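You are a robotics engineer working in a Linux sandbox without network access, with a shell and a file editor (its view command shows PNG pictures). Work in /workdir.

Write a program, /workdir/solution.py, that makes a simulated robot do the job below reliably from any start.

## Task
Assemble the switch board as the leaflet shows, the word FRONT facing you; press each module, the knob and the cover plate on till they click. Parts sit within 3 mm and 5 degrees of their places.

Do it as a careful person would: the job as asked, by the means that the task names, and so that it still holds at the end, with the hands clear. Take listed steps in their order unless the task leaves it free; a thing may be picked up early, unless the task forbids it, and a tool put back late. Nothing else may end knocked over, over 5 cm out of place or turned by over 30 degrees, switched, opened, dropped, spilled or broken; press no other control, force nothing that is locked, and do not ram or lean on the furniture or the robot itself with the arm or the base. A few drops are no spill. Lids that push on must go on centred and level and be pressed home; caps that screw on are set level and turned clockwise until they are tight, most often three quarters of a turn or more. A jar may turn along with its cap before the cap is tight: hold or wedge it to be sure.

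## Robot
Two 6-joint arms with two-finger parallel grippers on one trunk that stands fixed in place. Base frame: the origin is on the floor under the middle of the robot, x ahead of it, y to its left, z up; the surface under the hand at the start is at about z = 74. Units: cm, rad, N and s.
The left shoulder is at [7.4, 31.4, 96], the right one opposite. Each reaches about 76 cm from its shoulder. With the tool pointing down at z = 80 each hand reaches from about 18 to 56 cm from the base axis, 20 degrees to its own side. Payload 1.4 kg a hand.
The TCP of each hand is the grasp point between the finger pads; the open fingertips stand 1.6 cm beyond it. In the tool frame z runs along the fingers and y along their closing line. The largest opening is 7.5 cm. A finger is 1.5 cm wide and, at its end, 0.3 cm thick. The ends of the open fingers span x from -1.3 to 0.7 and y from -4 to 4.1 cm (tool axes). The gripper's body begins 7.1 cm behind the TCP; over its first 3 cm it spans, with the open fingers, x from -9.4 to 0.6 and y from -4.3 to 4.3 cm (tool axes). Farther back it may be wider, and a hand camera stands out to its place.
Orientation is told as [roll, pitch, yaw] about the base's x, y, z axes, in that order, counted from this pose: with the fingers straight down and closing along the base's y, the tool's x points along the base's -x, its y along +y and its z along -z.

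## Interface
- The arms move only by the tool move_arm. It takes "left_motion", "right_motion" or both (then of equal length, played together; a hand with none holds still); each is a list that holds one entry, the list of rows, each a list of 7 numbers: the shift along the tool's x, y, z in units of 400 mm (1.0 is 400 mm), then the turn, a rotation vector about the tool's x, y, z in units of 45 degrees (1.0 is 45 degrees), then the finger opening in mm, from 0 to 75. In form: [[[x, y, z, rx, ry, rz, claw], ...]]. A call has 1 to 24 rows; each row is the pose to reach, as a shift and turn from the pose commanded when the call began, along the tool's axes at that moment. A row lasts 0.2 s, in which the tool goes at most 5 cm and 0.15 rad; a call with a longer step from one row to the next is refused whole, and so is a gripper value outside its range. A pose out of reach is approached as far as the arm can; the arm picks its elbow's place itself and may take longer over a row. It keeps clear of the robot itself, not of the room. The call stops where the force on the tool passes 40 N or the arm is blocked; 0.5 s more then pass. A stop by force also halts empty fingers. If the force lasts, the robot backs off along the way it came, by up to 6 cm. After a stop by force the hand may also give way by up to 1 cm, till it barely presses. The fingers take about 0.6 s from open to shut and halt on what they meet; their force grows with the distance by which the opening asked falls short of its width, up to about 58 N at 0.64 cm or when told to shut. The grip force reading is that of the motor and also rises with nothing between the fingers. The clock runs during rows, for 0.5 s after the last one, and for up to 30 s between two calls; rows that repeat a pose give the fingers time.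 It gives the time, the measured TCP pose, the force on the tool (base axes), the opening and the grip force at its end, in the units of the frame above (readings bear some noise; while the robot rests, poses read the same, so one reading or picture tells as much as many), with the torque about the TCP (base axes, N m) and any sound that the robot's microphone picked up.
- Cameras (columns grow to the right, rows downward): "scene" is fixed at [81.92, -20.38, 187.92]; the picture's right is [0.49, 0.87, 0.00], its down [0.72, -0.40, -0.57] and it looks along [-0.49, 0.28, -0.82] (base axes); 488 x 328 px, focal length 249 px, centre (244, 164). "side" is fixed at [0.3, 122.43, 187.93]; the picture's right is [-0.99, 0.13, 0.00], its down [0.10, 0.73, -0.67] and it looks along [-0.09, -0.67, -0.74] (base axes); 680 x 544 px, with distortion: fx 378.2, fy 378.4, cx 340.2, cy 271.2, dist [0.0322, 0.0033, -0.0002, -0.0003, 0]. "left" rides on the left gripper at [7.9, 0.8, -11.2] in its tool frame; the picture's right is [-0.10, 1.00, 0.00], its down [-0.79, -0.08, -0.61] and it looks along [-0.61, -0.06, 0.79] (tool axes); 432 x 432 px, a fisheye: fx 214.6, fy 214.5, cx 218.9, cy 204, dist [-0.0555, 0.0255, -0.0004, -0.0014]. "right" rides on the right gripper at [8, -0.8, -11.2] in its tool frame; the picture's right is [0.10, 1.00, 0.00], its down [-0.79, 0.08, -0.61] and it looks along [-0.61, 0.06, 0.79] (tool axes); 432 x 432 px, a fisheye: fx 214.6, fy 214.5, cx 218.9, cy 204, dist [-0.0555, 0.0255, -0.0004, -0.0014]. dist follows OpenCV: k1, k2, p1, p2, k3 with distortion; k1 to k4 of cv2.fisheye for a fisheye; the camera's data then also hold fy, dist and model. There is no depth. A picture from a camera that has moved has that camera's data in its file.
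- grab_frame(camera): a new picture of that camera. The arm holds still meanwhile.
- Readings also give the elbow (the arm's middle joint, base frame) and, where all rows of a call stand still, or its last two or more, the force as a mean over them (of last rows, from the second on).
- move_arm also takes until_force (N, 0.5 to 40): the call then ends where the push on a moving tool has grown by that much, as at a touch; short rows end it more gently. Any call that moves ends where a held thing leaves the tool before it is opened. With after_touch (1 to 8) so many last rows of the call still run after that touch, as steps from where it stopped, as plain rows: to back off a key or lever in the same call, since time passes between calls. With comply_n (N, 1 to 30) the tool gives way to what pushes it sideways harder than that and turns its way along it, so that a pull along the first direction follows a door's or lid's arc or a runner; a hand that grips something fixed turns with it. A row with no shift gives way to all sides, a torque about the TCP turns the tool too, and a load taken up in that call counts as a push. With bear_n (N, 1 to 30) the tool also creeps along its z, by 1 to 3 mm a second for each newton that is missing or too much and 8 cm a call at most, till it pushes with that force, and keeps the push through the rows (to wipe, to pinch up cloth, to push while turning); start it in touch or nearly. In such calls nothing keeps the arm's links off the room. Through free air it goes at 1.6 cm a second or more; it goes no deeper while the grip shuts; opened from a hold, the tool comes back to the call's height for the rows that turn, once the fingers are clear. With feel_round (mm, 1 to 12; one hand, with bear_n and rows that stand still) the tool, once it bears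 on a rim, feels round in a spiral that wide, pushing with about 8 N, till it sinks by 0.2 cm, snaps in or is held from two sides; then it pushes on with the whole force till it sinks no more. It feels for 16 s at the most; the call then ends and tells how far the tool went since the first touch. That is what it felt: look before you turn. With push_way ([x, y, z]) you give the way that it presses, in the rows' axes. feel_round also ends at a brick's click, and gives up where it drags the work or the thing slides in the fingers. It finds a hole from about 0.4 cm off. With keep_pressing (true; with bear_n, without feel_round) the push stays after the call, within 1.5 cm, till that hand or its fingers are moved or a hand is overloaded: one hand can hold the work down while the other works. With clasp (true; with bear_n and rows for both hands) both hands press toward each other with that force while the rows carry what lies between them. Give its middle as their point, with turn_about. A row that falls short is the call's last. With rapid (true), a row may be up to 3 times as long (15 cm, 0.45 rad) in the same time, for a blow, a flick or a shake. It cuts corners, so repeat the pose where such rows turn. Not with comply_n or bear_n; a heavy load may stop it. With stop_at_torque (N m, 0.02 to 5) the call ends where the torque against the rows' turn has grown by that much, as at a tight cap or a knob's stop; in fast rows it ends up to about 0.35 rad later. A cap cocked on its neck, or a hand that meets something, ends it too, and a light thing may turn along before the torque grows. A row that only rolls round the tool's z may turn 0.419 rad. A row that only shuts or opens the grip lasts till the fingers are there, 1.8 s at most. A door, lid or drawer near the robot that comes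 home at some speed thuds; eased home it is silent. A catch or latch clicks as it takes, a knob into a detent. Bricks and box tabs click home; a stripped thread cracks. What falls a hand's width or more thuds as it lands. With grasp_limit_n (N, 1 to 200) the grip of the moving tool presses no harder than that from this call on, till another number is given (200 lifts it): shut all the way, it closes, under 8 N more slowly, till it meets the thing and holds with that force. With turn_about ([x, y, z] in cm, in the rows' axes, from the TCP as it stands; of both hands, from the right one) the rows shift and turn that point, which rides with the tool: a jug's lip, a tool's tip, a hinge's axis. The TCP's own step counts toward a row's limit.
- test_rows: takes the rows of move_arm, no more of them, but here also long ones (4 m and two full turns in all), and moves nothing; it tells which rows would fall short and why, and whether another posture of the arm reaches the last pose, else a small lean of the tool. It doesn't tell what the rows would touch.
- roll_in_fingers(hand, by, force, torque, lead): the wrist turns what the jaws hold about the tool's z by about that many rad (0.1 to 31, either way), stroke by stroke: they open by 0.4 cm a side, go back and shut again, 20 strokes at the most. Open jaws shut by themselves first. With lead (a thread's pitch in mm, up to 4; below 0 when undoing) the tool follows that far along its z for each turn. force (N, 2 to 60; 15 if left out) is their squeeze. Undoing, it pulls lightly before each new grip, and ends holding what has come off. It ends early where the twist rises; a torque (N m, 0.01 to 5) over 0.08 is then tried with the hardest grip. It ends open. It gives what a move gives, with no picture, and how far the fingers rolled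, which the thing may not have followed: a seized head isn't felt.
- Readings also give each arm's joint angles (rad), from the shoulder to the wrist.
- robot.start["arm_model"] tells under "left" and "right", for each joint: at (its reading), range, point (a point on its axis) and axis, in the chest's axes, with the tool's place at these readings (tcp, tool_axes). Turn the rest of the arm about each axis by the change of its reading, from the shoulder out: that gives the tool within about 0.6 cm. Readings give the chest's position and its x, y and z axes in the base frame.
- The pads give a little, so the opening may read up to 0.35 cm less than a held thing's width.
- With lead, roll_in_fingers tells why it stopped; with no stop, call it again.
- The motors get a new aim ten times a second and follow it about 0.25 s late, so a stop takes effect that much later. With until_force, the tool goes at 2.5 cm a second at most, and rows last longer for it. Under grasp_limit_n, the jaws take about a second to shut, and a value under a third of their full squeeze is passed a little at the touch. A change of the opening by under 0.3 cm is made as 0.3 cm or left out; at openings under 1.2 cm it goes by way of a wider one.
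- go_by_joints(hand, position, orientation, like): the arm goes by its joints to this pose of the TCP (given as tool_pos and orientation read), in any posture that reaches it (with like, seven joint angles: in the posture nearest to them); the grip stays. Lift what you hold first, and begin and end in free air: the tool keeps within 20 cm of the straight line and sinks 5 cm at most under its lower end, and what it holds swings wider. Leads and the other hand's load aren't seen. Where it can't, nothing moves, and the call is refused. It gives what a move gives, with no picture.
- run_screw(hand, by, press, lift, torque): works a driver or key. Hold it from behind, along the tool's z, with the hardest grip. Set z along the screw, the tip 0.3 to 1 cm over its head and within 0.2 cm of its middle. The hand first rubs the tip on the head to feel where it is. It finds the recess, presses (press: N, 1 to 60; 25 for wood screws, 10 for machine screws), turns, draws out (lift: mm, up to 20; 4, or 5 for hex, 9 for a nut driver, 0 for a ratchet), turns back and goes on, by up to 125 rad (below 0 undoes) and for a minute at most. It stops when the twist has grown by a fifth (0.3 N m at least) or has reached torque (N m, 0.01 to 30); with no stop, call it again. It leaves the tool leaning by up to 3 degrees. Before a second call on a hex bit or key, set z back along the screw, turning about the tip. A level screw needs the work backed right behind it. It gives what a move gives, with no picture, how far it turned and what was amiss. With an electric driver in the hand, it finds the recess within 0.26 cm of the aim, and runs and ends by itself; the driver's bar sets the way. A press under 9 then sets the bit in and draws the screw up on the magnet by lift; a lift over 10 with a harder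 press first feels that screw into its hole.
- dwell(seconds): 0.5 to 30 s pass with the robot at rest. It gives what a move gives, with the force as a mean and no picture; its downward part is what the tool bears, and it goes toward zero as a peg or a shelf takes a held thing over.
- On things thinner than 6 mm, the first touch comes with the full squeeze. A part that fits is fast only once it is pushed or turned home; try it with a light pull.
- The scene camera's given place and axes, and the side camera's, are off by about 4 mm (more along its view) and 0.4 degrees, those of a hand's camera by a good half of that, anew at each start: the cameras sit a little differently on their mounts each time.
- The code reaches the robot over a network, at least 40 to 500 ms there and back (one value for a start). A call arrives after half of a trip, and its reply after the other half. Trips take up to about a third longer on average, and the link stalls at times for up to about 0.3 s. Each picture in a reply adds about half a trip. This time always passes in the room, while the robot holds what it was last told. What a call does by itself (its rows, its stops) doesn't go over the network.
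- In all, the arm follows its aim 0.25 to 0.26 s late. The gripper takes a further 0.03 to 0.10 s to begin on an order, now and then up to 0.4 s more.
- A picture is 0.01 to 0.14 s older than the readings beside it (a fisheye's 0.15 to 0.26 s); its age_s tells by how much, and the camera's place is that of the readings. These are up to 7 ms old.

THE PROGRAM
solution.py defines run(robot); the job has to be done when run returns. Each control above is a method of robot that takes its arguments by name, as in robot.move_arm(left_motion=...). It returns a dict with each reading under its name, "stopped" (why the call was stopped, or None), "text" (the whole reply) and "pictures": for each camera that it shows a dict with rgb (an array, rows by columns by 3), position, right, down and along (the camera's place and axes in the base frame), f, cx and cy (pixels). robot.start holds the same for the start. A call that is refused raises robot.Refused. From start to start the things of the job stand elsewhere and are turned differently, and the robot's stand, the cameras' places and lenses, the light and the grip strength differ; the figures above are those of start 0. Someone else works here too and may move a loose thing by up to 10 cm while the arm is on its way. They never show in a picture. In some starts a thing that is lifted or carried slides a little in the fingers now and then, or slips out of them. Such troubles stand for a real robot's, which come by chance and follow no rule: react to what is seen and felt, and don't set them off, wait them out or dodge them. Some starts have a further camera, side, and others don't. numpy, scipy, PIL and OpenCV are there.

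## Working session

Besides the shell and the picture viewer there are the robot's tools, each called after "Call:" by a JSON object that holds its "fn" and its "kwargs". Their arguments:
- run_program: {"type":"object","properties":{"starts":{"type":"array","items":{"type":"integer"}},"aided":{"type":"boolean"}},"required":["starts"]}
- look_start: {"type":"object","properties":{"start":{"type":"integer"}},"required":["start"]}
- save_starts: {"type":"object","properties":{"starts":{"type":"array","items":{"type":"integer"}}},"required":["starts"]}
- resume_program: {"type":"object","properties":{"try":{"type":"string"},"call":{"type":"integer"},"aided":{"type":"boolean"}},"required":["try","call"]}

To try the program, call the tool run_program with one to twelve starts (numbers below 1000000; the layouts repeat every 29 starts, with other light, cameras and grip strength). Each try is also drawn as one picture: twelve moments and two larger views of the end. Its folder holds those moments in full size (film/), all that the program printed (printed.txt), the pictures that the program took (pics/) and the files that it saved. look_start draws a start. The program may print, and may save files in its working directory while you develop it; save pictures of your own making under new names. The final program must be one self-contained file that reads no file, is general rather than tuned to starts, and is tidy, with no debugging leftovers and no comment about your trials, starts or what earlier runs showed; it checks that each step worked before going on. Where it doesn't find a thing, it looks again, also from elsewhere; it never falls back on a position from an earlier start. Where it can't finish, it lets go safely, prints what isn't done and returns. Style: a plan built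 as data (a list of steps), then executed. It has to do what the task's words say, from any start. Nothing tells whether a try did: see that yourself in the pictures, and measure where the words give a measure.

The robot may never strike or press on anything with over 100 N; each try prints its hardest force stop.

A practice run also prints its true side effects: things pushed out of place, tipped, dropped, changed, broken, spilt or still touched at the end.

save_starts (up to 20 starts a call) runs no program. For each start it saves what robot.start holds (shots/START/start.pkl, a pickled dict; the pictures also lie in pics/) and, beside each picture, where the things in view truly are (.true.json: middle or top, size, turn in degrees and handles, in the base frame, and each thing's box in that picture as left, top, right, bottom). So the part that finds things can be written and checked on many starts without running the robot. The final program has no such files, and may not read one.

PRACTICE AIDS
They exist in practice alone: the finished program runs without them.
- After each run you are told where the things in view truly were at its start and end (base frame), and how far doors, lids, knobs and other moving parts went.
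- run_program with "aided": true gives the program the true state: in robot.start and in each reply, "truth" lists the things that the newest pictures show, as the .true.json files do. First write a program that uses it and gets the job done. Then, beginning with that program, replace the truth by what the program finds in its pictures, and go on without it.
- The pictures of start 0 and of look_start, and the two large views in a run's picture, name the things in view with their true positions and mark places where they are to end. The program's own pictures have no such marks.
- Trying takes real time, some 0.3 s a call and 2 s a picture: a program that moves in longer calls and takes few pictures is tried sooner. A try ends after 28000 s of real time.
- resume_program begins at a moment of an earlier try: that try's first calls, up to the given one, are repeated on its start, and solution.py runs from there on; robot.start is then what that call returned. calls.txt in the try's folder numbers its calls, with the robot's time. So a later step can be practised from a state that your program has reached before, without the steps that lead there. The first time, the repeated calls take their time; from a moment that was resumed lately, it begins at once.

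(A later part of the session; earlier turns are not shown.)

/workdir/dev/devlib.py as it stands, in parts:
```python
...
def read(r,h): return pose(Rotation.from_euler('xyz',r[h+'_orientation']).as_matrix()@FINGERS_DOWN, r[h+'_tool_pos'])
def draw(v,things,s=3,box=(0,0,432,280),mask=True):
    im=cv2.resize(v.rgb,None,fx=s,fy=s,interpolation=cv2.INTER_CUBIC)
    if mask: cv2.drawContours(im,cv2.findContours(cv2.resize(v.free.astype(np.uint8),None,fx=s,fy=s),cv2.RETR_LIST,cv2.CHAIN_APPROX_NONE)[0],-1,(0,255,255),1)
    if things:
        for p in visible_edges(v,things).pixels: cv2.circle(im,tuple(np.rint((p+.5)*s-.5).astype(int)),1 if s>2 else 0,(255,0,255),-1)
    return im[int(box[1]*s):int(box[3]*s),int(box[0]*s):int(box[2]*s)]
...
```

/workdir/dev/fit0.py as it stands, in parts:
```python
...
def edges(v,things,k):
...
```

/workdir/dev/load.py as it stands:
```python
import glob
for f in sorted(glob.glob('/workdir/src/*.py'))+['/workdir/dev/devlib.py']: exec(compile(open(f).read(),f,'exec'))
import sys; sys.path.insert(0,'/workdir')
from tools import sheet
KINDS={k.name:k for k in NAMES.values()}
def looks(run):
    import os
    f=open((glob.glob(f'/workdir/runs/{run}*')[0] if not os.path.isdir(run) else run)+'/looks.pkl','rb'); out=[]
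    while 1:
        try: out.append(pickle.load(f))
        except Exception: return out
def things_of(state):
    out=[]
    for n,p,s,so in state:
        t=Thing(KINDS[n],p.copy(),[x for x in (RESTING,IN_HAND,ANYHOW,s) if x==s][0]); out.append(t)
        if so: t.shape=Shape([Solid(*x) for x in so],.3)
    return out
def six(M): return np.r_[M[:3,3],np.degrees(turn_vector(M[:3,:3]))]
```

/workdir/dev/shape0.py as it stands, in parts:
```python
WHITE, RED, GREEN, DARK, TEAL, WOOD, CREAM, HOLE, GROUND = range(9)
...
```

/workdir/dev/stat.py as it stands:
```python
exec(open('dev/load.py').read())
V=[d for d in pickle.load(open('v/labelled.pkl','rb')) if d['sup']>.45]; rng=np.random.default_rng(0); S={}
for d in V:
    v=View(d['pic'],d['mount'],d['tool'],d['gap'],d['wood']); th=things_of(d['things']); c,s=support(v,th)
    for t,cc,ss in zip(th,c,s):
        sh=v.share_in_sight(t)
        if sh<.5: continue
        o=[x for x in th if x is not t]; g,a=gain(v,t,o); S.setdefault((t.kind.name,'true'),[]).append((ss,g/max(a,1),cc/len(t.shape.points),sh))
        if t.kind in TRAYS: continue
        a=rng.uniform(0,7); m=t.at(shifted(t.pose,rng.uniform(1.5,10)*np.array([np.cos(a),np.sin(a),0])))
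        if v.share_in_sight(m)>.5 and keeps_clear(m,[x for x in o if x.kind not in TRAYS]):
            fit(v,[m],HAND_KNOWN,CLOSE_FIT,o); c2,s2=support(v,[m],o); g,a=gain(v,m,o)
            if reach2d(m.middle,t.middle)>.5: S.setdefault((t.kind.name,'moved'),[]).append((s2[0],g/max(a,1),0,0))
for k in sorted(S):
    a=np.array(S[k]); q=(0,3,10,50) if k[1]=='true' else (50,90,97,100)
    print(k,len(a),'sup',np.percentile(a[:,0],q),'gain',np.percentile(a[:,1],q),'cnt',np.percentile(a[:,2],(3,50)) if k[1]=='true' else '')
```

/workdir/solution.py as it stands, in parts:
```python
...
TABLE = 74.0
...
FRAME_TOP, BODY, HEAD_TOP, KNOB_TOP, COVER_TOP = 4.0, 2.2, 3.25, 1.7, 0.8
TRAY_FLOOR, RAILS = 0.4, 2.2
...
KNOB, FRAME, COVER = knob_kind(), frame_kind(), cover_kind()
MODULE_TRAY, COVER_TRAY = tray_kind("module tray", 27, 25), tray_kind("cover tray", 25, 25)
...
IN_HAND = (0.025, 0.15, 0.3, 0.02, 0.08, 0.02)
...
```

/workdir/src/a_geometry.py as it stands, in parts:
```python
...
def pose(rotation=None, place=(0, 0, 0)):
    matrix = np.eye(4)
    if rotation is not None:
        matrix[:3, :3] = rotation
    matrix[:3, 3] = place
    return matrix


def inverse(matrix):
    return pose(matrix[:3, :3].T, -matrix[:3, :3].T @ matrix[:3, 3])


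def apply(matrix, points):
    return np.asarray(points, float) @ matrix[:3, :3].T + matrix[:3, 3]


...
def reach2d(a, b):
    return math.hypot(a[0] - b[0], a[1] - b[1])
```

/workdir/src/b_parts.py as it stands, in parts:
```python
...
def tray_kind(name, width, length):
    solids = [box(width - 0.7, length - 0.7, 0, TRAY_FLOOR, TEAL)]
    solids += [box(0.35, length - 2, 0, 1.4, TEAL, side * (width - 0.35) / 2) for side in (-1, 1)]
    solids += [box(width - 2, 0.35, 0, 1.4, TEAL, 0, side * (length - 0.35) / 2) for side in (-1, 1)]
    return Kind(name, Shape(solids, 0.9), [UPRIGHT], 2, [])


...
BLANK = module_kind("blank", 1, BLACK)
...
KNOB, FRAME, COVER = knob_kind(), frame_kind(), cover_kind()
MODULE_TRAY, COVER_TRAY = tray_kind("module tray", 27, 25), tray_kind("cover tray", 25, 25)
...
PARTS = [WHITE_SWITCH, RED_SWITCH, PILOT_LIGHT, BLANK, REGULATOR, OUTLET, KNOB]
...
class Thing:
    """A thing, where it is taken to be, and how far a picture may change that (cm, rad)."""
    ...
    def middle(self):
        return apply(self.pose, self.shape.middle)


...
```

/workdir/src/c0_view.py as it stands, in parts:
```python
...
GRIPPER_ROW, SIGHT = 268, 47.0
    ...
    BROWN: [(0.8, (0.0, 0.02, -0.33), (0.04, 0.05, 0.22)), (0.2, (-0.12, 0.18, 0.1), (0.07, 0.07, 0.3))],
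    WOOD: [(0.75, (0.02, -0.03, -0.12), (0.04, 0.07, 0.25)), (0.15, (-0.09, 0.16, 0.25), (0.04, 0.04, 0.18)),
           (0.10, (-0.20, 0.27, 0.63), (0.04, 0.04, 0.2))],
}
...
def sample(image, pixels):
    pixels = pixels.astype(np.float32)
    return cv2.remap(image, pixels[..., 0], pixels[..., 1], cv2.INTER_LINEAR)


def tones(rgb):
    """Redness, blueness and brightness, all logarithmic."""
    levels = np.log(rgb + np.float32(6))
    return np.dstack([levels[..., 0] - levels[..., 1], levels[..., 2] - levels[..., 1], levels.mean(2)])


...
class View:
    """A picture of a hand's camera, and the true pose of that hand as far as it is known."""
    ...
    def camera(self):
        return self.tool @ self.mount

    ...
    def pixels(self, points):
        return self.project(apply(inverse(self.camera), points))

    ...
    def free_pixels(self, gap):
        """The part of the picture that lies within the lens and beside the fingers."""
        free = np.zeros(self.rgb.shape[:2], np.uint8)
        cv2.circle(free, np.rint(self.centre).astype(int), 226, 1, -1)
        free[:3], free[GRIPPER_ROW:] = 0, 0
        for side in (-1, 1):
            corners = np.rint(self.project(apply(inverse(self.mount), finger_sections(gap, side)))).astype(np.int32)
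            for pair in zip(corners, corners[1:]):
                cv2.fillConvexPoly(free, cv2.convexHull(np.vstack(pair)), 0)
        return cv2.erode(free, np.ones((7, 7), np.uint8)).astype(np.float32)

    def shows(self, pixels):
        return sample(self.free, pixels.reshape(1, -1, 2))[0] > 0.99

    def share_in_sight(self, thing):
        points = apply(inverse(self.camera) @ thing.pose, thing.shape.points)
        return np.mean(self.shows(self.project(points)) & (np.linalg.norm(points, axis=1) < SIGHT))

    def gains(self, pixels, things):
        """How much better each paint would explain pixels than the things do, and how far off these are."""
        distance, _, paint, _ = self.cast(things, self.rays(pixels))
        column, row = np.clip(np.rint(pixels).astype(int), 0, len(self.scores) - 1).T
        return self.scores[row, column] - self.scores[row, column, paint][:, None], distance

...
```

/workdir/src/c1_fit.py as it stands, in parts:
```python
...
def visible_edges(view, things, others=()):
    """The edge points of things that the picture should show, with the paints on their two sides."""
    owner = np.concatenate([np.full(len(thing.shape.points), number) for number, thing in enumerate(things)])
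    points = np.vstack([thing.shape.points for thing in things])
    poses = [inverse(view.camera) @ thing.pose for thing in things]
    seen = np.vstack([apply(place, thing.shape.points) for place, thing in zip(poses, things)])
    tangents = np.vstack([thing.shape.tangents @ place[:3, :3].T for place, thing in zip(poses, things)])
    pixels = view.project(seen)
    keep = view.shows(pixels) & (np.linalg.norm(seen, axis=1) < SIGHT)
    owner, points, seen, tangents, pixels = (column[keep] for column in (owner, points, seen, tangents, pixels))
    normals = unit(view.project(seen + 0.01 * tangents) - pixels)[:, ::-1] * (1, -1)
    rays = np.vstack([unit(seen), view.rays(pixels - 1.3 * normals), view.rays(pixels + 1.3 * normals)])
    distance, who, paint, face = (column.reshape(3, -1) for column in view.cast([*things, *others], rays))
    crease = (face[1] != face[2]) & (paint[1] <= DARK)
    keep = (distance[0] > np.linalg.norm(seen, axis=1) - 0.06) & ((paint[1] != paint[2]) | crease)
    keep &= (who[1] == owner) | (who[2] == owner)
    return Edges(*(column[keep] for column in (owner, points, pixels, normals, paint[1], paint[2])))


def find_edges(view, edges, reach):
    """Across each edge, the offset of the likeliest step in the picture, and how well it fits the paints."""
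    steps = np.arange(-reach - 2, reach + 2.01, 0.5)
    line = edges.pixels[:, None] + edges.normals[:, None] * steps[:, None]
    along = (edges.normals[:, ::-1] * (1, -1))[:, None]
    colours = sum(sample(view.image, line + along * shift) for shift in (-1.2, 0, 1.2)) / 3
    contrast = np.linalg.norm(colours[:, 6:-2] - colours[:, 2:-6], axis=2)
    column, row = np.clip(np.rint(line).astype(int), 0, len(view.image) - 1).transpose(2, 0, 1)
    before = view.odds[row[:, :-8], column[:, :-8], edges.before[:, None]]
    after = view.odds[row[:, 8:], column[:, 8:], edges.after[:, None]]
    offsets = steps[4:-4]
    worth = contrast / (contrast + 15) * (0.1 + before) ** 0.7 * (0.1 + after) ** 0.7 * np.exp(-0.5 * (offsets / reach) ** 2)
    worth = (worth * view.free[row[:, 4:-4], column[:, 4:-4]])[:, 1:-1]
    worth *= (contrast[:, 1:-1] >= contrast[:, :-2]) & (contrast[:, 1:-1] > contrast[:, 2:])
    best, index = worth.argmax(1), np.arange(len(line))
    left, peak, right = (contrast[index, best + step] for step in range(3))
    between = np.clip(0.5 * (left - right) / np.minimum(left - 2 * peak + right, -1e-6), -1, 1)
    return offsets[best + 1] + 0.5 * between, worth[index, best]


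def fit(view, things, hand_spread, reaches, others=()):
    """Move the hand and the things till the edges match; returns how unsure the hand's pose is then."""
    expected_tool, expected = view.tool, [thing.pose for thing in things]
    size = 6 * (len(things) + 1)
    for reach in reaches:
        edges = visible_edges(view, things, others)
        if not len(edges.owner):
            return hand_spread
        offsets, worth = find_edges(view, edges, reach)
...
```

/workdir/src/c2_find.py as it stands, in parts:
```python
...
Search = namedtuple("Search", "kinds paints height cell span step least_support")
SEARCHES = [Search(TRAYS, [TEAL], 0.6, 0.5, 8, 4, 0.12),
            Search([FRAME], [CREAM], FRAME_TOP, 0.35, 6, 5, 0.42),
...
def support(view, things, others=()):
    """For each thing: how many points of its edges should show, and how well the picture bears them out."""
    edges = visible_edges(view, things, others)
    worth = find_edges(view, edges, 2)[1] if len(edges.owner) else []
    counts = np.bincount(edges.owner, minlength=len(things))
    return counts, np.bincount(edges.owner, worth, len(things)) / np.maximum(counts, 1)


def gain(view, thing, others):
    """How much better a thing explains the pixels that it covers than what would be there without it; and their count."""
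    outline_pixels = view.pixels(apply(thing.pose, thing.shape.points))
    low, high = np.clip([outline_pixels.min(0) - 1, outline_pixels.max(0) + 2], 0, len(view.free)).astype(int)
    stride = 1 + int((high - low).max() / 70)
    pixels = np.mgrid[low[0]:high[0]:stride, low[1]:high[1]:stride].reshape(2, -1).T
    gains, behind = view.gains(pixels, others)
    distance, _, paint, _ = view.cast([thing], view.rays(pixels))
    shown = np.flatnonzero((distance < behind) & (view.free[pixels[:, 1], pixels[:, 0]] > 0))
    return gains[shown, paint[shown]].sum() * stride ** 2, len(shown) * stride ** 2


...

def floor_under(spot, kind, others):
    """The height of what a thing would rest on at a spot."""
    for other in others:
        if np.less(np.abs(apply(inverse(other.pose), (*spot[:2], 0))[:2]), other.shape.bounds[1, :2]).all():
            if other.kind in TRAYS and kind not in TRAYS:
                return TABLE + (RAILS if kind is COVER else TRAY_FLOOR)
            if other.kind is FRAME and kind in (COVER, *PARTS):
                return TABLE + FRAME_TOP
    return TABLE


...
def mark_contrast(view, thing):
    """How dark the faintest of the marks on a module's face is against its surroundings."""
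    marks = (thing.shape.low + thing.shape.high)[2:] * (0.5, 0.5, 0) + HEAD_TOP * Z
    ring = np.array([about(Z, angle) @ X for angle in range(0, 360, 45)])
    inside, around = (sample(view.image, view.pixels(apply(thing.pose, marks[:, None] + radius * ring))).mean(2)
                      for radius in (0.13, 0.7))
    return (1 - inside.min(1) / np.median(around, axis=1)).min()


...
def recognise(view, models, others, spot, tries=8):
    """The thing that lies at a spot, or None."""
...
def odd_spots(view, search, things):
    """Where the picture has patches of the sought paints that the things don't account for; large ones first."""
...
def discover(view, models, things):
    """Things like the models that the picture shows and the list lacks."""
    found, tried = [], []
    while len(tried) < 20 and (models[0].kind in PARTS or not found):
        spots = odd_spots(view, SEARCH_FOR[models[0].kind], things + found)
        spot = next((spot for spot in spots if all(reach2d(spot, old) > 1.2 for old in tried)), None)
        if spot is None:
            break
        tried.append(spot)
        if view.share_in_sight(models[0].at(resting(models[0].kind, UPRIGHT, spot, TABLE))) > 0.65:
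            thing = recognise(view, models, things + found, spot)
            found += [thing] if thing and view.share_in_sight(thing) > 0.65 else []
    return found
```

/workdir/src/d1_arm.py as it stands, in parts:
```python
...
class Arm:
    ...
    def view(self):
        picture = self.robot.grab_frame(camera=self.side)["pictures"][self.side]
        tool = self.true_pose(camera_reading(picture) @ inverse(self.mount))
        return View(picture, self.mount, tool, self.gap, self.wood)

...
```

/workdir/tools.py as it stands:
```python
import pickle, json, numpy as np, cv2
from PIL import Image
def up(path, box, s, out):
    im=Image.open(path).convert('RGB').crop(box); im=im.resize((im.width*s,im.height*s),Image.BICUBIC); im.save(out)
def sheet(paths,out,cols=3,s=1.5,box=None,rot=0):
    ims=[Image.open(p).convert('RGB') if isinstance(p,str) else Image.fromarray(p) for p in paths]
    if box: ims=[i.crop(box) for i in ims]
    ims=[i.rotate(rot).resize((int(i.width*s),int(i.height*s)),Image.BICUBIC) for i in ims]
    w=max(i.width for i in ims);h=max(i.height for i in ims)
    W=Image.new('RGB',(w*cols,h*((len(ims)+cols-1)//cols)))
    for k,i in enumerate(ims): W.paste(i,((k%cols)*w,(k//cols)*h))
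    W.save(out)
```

```bash
cd /workdir && sed -i 's/return Kind(name, Shape(solids, 0.9), \[UPRIGHT\], 2, \[\])/return Kind(name, Shape(solids, 0.9), [UPRIGHT], 4 if width == length else 2, [])/' src/b_parts.py && cat > /tmp/y.py <<'EOF'
exec(open('dev/load.py').read())
V=pickle.load(open('v/labelled.pkl','rb')); ims=[]
def info(v,t,o):
    g,a=gain(v,t,o); return '%s up%s sup %.2f gain %.2f area %d share %.2f'%(t.kind.name,t.pose[2,:3].round(1),support(v,[t],o)[1][0],g/max(a,1),a,v.share_in_sight(t))
for st,spot,kinds,idx in ((41,(34,35),PARTS,(0,3,4)),(57,None,PARTS,(0,3,4)),(43,(35,33),PARTS,(4,)),(36,(50,-27),PARTS,(5,)),(37,None,[COVER_TRAY],(5,))):
    D=[d for d in V if d['st']==st and d['tag']=='lookout']
    for i in idx:
        d=D[i]; v=View(d['pic'],d['mount'],d['tool'],d['gap'],d['wood']); th=things_of(d['things'])
        sp=spot or (max((t for t in th if t.kind is BLANK),key=lambda t:t.middle[1]) if kinds is PARTS else [t for t in th if t.kind is COVER_TRAY][0]).middle
        me=[t for t in th if t.kind in kinds and reach2d(t.middle,sp)<2]; o=[t for t in th if t not in me and (kinds is PARTS or t.kind is not COVER)]
        print(st,i,sp,[info(v,t,o) for t in me],[s.round() for s in odd_spots(v,SEARCH_FOR[kinds[0]],o)][:5])
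        r=recognise(v,[Thing(k) for k in kinds],o,sp); print('    ->',r and info(v,r,o))
        ims.append(draw(v,[r] if r else me,1.15,(0,0,432,270),False))
sheet(ims,'v/a.png',3,1)
EOF
python3 /tmp/y.py
```

```text
41 0 (34, 35) ['blank up[1.  0.  0.1] sup 0.31 gain 2.41 area 314 share 0.37'] [array([35., 34., 76.])]
    -> blank up[-1.   0.   0.1] sup 0.37 gain 3.00 area 272 share 0.35
41 3 (34, 35) ['blank up[1.  0.  0.1] sup 0.32 gain 2.87 area 898 share 1.00'] [array([34., 35., 76.]), array([24., 24., 76.])]
    -> None
41 4 (34, 35) ['blank up[ 1.  -0.   0.1] sup 0.21 gain 2.04 area 865 share 0.69'] [array([35., 34., 76.])]
    -> None
57 0 [51.69 44.42 74.99] ['blank up[ 1.  -0.   0.1] sup 0.38 gain 1.44 area 538 share 1.00'] [array([52., 44., 76.])]
    -> blank up[-1.  -0.   0.1] sup 0.39 gain 1.43 area 539 share 1.00
57 3 [51.7  44.42 75.  ] ['blank up[ 1.  -0.   0.1] sup 0.00 gain 0.00 area 0 share 0.00'] [array([24., 25., 76.])]
    -> None
57 4 [51.68 44.44 74.99] ['blank up[ 1.  -0.   0.1] sup 0.29 gain 2.37 area 772 share 1.00'] [array([52., 45., 76.]), array([35., 34., 76.]), array([34., 31., 76.])]
    -> None
43 4 (35, 33) [] [array([34., 32., 76.]), array([71., 27., 76.]), array([36., 37., 76.]), array([41.,  5., 76.])]
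    -> white switch up[-0.  0.  1.] sup 0.40 gain 2.18 area 807 share 1.00
36 5 (50, -27) [] [array([ 70., -26.,  76.]), array([ 55., -10.,  80.]), array([54., -5., 80.]), array([ 55., -15.,  80.]), array([49., -5., 80.])]
    -> knob up[-1.  0. -0.] sup 0.63 gain 2.12 area 263 share 1.00
37 5 [ 51.89 -33.68  74.7 ] ['cover tray up[-0.  0.  1.] sup 0.18 gain 1.30 area 23625 share 0.98'] [array([ 47., -34.,  75.])]
    -> cover tray up[0. 0. 1.] sup 0.18 gain 1.30 area 23652 share 0.98
```

View /workdir/v/a.png

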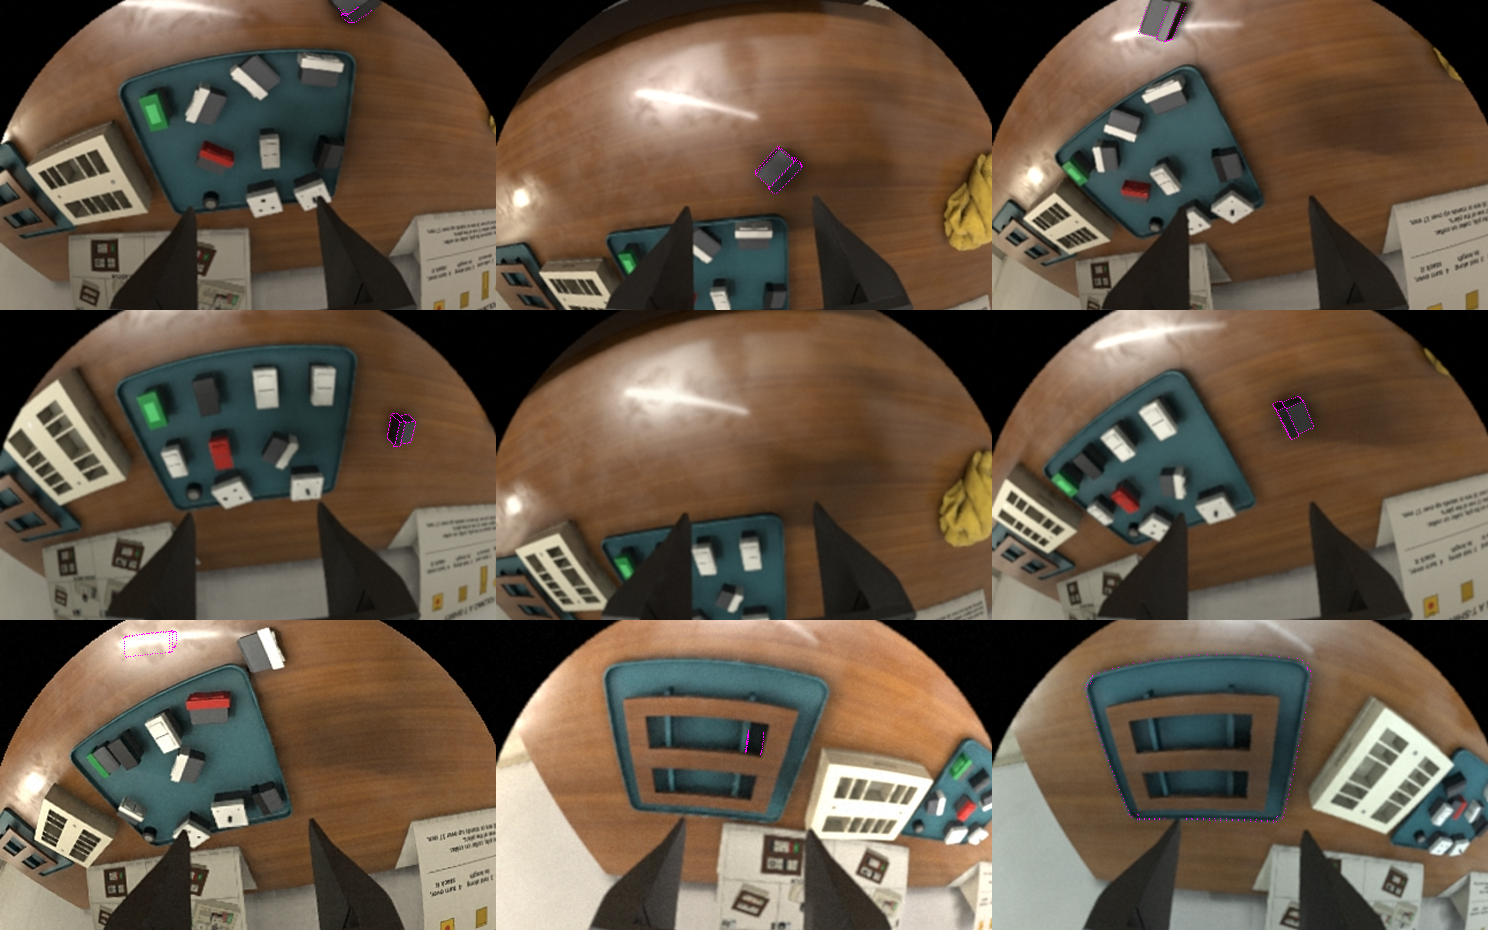

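```bash
cd /workdir && python3 - <<'EOF'
s=open('src/c1_fit.py').read()
s=s.replace("""    worth = contrast / (contrast + 15) * (0.1 + before) ** 0.7 * (0.1 + after) ** 0.7 * np.exp(-0.5 * (offsets / reach) ** 2)
""","""    clearness = contrast / (contrast + 3 + 0.1 * colours[:, 4:-4].mean(2))
    worth = clearness * ((0.1 + before) * (0.1 + after)) ** 0.7 * np.exp(-0.5 * (offsets / reach) ** 2)
""")
open('src/c1_fit.py','w').write(s)
s=open('src/c2_find.py').read()
s=s.replace('''def floor_under(spot, kind, others):
    """The height of what a thing would rest on at a spot."""
    for other in others:
        if np.less(np.abs(apply(inverse(other.pose), (*spot[:2], 0))[:2]), other.shape.bounds[1, :2]).all():
            if other.kind in TRAYS and kind not in TRAYS:
                return TABLE + (RAILS if kind is COVER else TRAY_FLOOR)
            if other.kind is FRAME and kind in (COVER, *PARTS):
                return TABLE + FRAME_TOP
    return TABLE
''','''def kinds_under(spot, things):
    return [thing.kind for thing in things if thing.slack is not IN_HAND and
            np.less(np.abs(apply(inverse(thing.pose), (*spot[:2], thing.pose[2, 3]))[:2]), thing.shape.bounds[1, :2]).all()]


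def floor_under(spot, kind, others):
    """The height of what a thing would rest on at a spot."""
    heights = {MODULE_TRAY: TRAY_FLOOR, COVER_TRAY: RAILS, FRAME: FRAME_TOP} if kind in (COVER, *PARTS) else {}
    return TABLE + max((heights.get(under, 0) for under in kinds_under(spot, others)), default=0)
''')
s=s.replace('''        tried.append(spot)
        if view.share''','''        tried.append(spot)
        if models[0].kind in PARTS and COVER_TRAY in kinds_under(spot, things):
            continue
        if view.share''')
s=s.replace("np.median(around, axis=1)).min()","(1 + np.median(around, axis=1))).min()")
s=s.replace("0.6, 0.5, 8, 4, 0.12)","0.6, 0.5, 8, 4, 0.05)")
open('src/c2_find.py','w').write(s)
EOF
python3 dev/stat.py; python3 /tmp/y.py | cut -c1-110
```

```text
('blank', 'moved') 61 sup [0.04 0.1  0.23 0.29] gain [-2.38  0.4   1.07  1.21] cnt 
('blank', 'true') 126 sup [0.2  0.31 0.4  0.59] gain [0.78 1.16 1.61 2.43] cnt [0.29 0.53]
('cover', 'moved') 7 sup [0.14 0.25 0.29 0.31] gain [0.07 1.49 1.87 2.03] cnt 
('cover', 'true') 12 sup [0.27 0.32 0.44 0.51] gain [2.83 2.84 2.87 3.05] cnt [0.23 0.38]
('cover tray', 'true') 6 sup [0.2  0.2  0.2  0.26] gain [2.84 2.86 2.89 2.96] cnt [0.2  0.21]
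('fan regulator', 'moved') 25 sup [0.04 0.08 0.13 0.22] gain [-1.9   0.02  0.39  0.62] cnt 
('fan regulator', 'true') 50 sup [0.38 0.52 0.54 0.69] gain [2.22 2.3  2.46 2.9 ] cnt [0.26 0.44]
('frame', 'moved') 28 sup [0.12 0.27 0.38 0.41] gain [0.86 1.96 2.51 2.87] cnt 
('frame', 'true') 44 sup [0.41 0.45 0.59 0.76] gain [2.54 2.82 2.97 3.2 ] cnt [0.36 0.62]
('knob', 'moved') 33 sup [0.04 0.18 0.26 0.27] gain [-2.05 -0.15  0.05  0.17] cnt 
('knob', 'true') 61 sup [0.18 0.26 0.29 0.45] gain [0.81 0.95 1.1  2.1 ] cnt [0.51 0.61]
('module tray', 'true') 61 sup [0.1  0.12 0.17 0.27] gain [2.79 3.06 3.2  3.32] cnt [0.07 0.14]
('outlet', 'moved') 24 sup [0.05 0.12 0.18 0.2 ] gain [-1.83  0.94  1.5   1.88] cnt 
('outlet', 'true') 71 sup [0.34 0.42 0.49 0.61] gain [2.   2.19 2.39 2.84] cnt [0.26 0.47]
('pilot light', 'moved') 28 sup [0.04 0.13 0.19 0.29] gain [-2.89  0.04  0.75  1.04] cnt 
('pilot light', 'true') 61 sup [0.32 0.4  0.49 0.65] gain [1.37 1.62 2.01 2.62] cnt [0.3  0.54]
('red switch', 'moved') 25 sup [0.05 0.23 0.37 0.41] gain [-1.28  0.8   1.3   1.76] cnt 
('red switch', 'true') 77 sup [0.34 0.38 0.46 0.63] gain [2.13 2.23 2.46 2.89] cnt [0.28 0.52]
('white switch', 'moved') 110 sup [0.04 0.15 0.27 0.32] gain [-2.7  -0.16  0.59  1.31] cnt 
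('white switch', 'true') 274 sup [0.25 0.44 0.53 0.69] gain [1.27 1.87 2.27 2.87] cnt [0.28 0.52]
41 0 (34, 35) ['blank up[1.  0.  0.1] sup 0.38 gain 2.41 area 314 share 0.37'] [array([35., 34., 76.])]
    -> blank up[-1.   0.   0.1] sup 0.47 gain 2.98 area 274 share 0.35
41 3 (34, 35) ['blank up[1.  0.  0.1] sup 0.38 gain 2.87 area 898 share 1.00'] [array([34., 35., 76.]), array(
    -> blank up[-1.  -0.   0.1] sup 0.38 gain 2.90 area 898 share 1.00
41 4 (34, 35) ['blank up[ 1.  -0.   0.1] sup 0.20 gain 2.04 area 865 share 0.69'] [array([35., 34., 76.])]
    -> None
57 0 [51.69 44.42 74.99] ['blank up[ 1.  -0.   0.1] sup 0.46 gain 1.44 area 538 share 1.00'] [array([52., 44.,
    -> blank up[-1.  -0.   0.1] sup 0.47 gain 1.43 area 539 share 1.00
57 3 [51.7  44.42 75.  ] ['blank up[ 1.  -0.   0.1] sup 0.00 gain 0.00 area 0 share 0.00'] [array([24., 25., 7
    -> None
57 4 [51.68 44.44 74.99] ['blank up[ 1.  -0.   0.1] sup 0.36 gain 2.37 area 772 share 1.00'] [array([52., 45.,
    -> blank up[-1.   0.   0.1] sup 0.36 gain 2.38 area 769 share 1.00
43 4 (35, 33) [] [array([34., 32., 76.]), array([71., 27., 76.]), array([36., 37., 76.]), array([41.,  5., 76.
    -> None
36 5 (50, -27) [] [array([ 70., -26.,  76.]), array([ 55., -10.,  80.]), array([54., -5., 80.]), array([ 55., 
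    -> knob up[-1.  0. -0.] sup 0.73 gain 2.12 area 309 share 1.00
37 5 [ 51.89 -33.68  74.7 ] ['cover tray up[-0.  0.  1.] sup 0.20 gain 1.30 area 23625 share 0.98'] [array([ 4
    -> cover tray up[0. 0. 1.] sup 0.20 gain 1.29 area 23643 share 0.98
```

```bash
cd /workdir && python3 - <<'EOF'
s=open('src/c1_fit.py').read()
a=s.index("def find_edges"); b=s.index("def fit(")
s=s[:a]+'''def find_edges(view, edges, reach):
    """Across each edge, the offset of the likeliest step in the picture, and how well it fits the paints."""
    offsets = np.arange(-reach - 0.5, reach + 0.51, 0.5)
    line = edges.pixels[:, None] + edges.normals[:, None] * offsets[:, None]
    across, along = edges.normals[:, None], (edges.normals[:, ::-1] * (1, -1))[:, None]
    near, far = (sum(sample(view.image, line + side * across + shift * along) for shift in (-1.2, 0, 1.2)) / 3
                 for side in (-1, 1))
    contrast = np.linalg.norm(far - near, axis=2)
    worth = contrast / (contrast + 3 + 0.05 * (near + far).mean(2)) * np.exp(-0.5 * (offsets / reach) ** 2)
    for side, paint in ((-1, edges.before), (1, edges.after)):
        odds = [view.odds[(*view.indices(line + side * step * across), paint[:, None])] for step in (2, 3.2)]
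        worth *= (0.1 + np.maximum(odds[0], 0.8 * odds[1])) ** 0.7
    worth = (worth * view.free[view.indices(line)])[:, 1:-1]
    worth *= (contrast[:, 1:-1] >= contrast[:, :-2]) & (contrast[:, 1:-1] > contrast[:, 2:])
    best, index = worth.argmax(1), np.arange(len(line))
    left, peak, right = (contrast[index, best + step] for step in range(3))
    between = np.clip(0.5 * (left - right) / np.minimum(left - 2 * peak + right, -1e-6), -1, 1)
    return offsets[best + 1] + 0.5 * between, worth[index, best]


'''+s[b:]
open('src/c1_fit.py','w').write(s)
s=open('src/c0_view.py').read()
s=s.replace('''    def shows(self, pixels):
        return sample(self.free, pixels.reshape(1, -1, 2))[0] > 0.99
''','''    def indices(self, pixels):
        column, row = np.moveaxis(np.clip(np.rint(pixels).astype(int), 0, len(self.free) - 1), -1, 0)
        return row, column

    def shows(self, pixels):
        return self.free[self.indices(pixels)] > 0
''').replace('''        column, row = np.clip(np.rint(pixels).astype(int), 0, len(self.scores) - 1).T
''','''        row, column = self.indices(pixels)
''').replace("free[:3], free[GRIPPER_ROW:] = 0, 0","free[:3] = free[GRIPPER_ROW:] = free[:, 0] = free[:, -1] = 0")
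s=s.replace("""    WOOD: [(0.75, (0.02, -0.03, -0.12), (0.04, 0.07, 0.25)), (0.15, (-0.09, 0.16, 0.25), (0.04, 0.04, 0.18)),
           (0.10, (-0.20, 0.27, 0.63), (0.04, 0.04, 0.2))],""","""    WOOD: [(0.7, (0.02, -0.03, -0.12), (0.04, 0.07, 0.25)), (0.14, (-0.09, 0.16, 0.25), (0.04, 0.04, 0.18)),
           (0.1, (-0.20, 0.27, 0.63), (0.04, 0.04, 0.2)), (0.06, (0.0, 0.0, -0.7), (0.06, 0.08, 0.3))],""")
open('src/c0_view.py','w').write(s)
s=open('src/c2_find.py').read()
s=s.replace("(view.free[pixels[:, 1], pixels[:, 0]] > 0)","view.shows(pixels)")
open('src/c2_find.py','w').write(s)
EOF
python3 dev/stat.py | grep -v tray; python3 dev/disc.py 33,36,37,38,41,43,51,57
```

```text
('blank', 'moved') 51 sup [0.05 0.12 0.21 0.26] gain [-2.61 -0.15  0.23  0.3 ] cnt 
('blank', 'true') 127 sup [0.23 0.37 0.46 0.63] gain [0.58 0.99 1.57 2.43] cnt [0.29 0.53]
('cover', 'moved') 9 sup [0.15 0.28 0.3  0.31] gain [-0.12  0.96  1.93  2.35] cnt 
('cover', 'true') 12 sup [0.45 0.48 0.54 0.57] gain [2.8  2.81 2.85 3.03] cnt [0.23 0.38]
('fan regulator', 'moved') 26 sup [0.06 0.23 0.25 0.29] gain [-1.23  0.91  1.5   1.99] cnt 
('fan regulator', 'true') 51 sup [0.43 0.56 0.58 0.72] gain [2.22 2.29 2.36 2.9 ] cnt [0.27 0.44]
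('frame', 'moved') 33 sup [0.12 0.32 0.47 0.5 ] gain [0.82 1.7  2.42 2.64] cnt 
('frame', 'true') 44 sup [0.45 0.52 0.65 0.81] gain [2.54 2.79 2.95 3.18] cnt [0.36 0.62]
('knob', 'moved') 34 sup [0.04 0.09 0.11 0.14] gain [-2.33 -0.82 -0.14  0.3 ] cnt 
('knob', 'true') 62 sup [0.24 0.32 0.39 0.5 ] gain [0.81 0.95 1.11 2.09] cnt [0.44 0.61]
('outlet', 'moved') 36 sup [0.05 0.17 0.44 0.54] gain [-1.5   1.41  2.03  2.88] cnt 
('outlet', 'true') 71 sup [0.36 0.49 0.53 0.65] gain [2.   2.19 2.39 2.84] cnt [0.27 0.47]
('pilot light', 'moved') 35 sup [0.04 0.13 0.35 0.37] gain [-2.78 -0.2   1.31  1.8 ] cnt 
('pilot light', 'true') 61 sup [0.45 0.53 0.59 0.7 ] gain [1.37 1.62 1.97 2.62] cnt [0.3  0.54]
('red switch', 'moved') 23 sup [0.07 0.19 0.27 0.32] gain [-0.95  0.58  1.26  1.79] cnt 
('red switch', 'true') 77 sup [0.45 0.51 0.58 0.71] gain [2.13 2.23 2.46 2.89] cnt [0.28 0.52]
('white switch', 'moved') 112 sup [0.05 0.14 0.39 0.71] gain [-2.77  0.15  1.73  2.75] cnt 
('white switch', 'true') 275 sup [0.34 0.51 0.58 0.73] gain [1.27 1.87 2.27 2.87] cnt [0.29 0.52]
12 12 12 12 13 15 15 33 [] 25s
11 12 12 13 13 15 15 36 [] 41s
12 12 12 12 12 14 15 37 [] 25s
13 13 13 13 13 15 15 38 [] 29s
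12 12 12 13 13 15 15 41 [] 20s
13 13 13 14 14 16 16 43 ['EXTRA:white switch@(array([29., -6., 76.]),)'] 34s
12 13 13 13 13 15 15 51 [] 24s
13 13 13 13 13 15 15 57 ['WRONG:knob->knob 90'] 26s
```

```bash
cd /workdir && cat > /tmp/y.py <<'EOF'
exec(open('dev/load.py').read())
V=pickle.load(open('v/labelled.pkl','rb')); o=[]
for d in V:
    v=View(d['pic'],d['mount'],d['tool'],d['gap'],d['wood'])
    for t in things_of(d['things']):
        if t.kind is KNOB and v.share_in_sight(t)>.95 and np.linalg.norm(t.middle-v.camera[:3,3])<32:
            o.append(sample(tones(v.image)-d['wood'],v.pixels(apply(t.pose,[[(0,0,1.7)]])))[0,0])
print(np.percentile(o,(5,16,50,84,95),axis=0))
EOF
python3 /tmp/y.py
```

```text
[[-0.32  0.25  0.01]
 [-0.31  0.26  0.08]
 [-0.3   0.28  0.22]
 [-0.29  0.29  0.32]
 [-0.28  0.3   0.42]]
```

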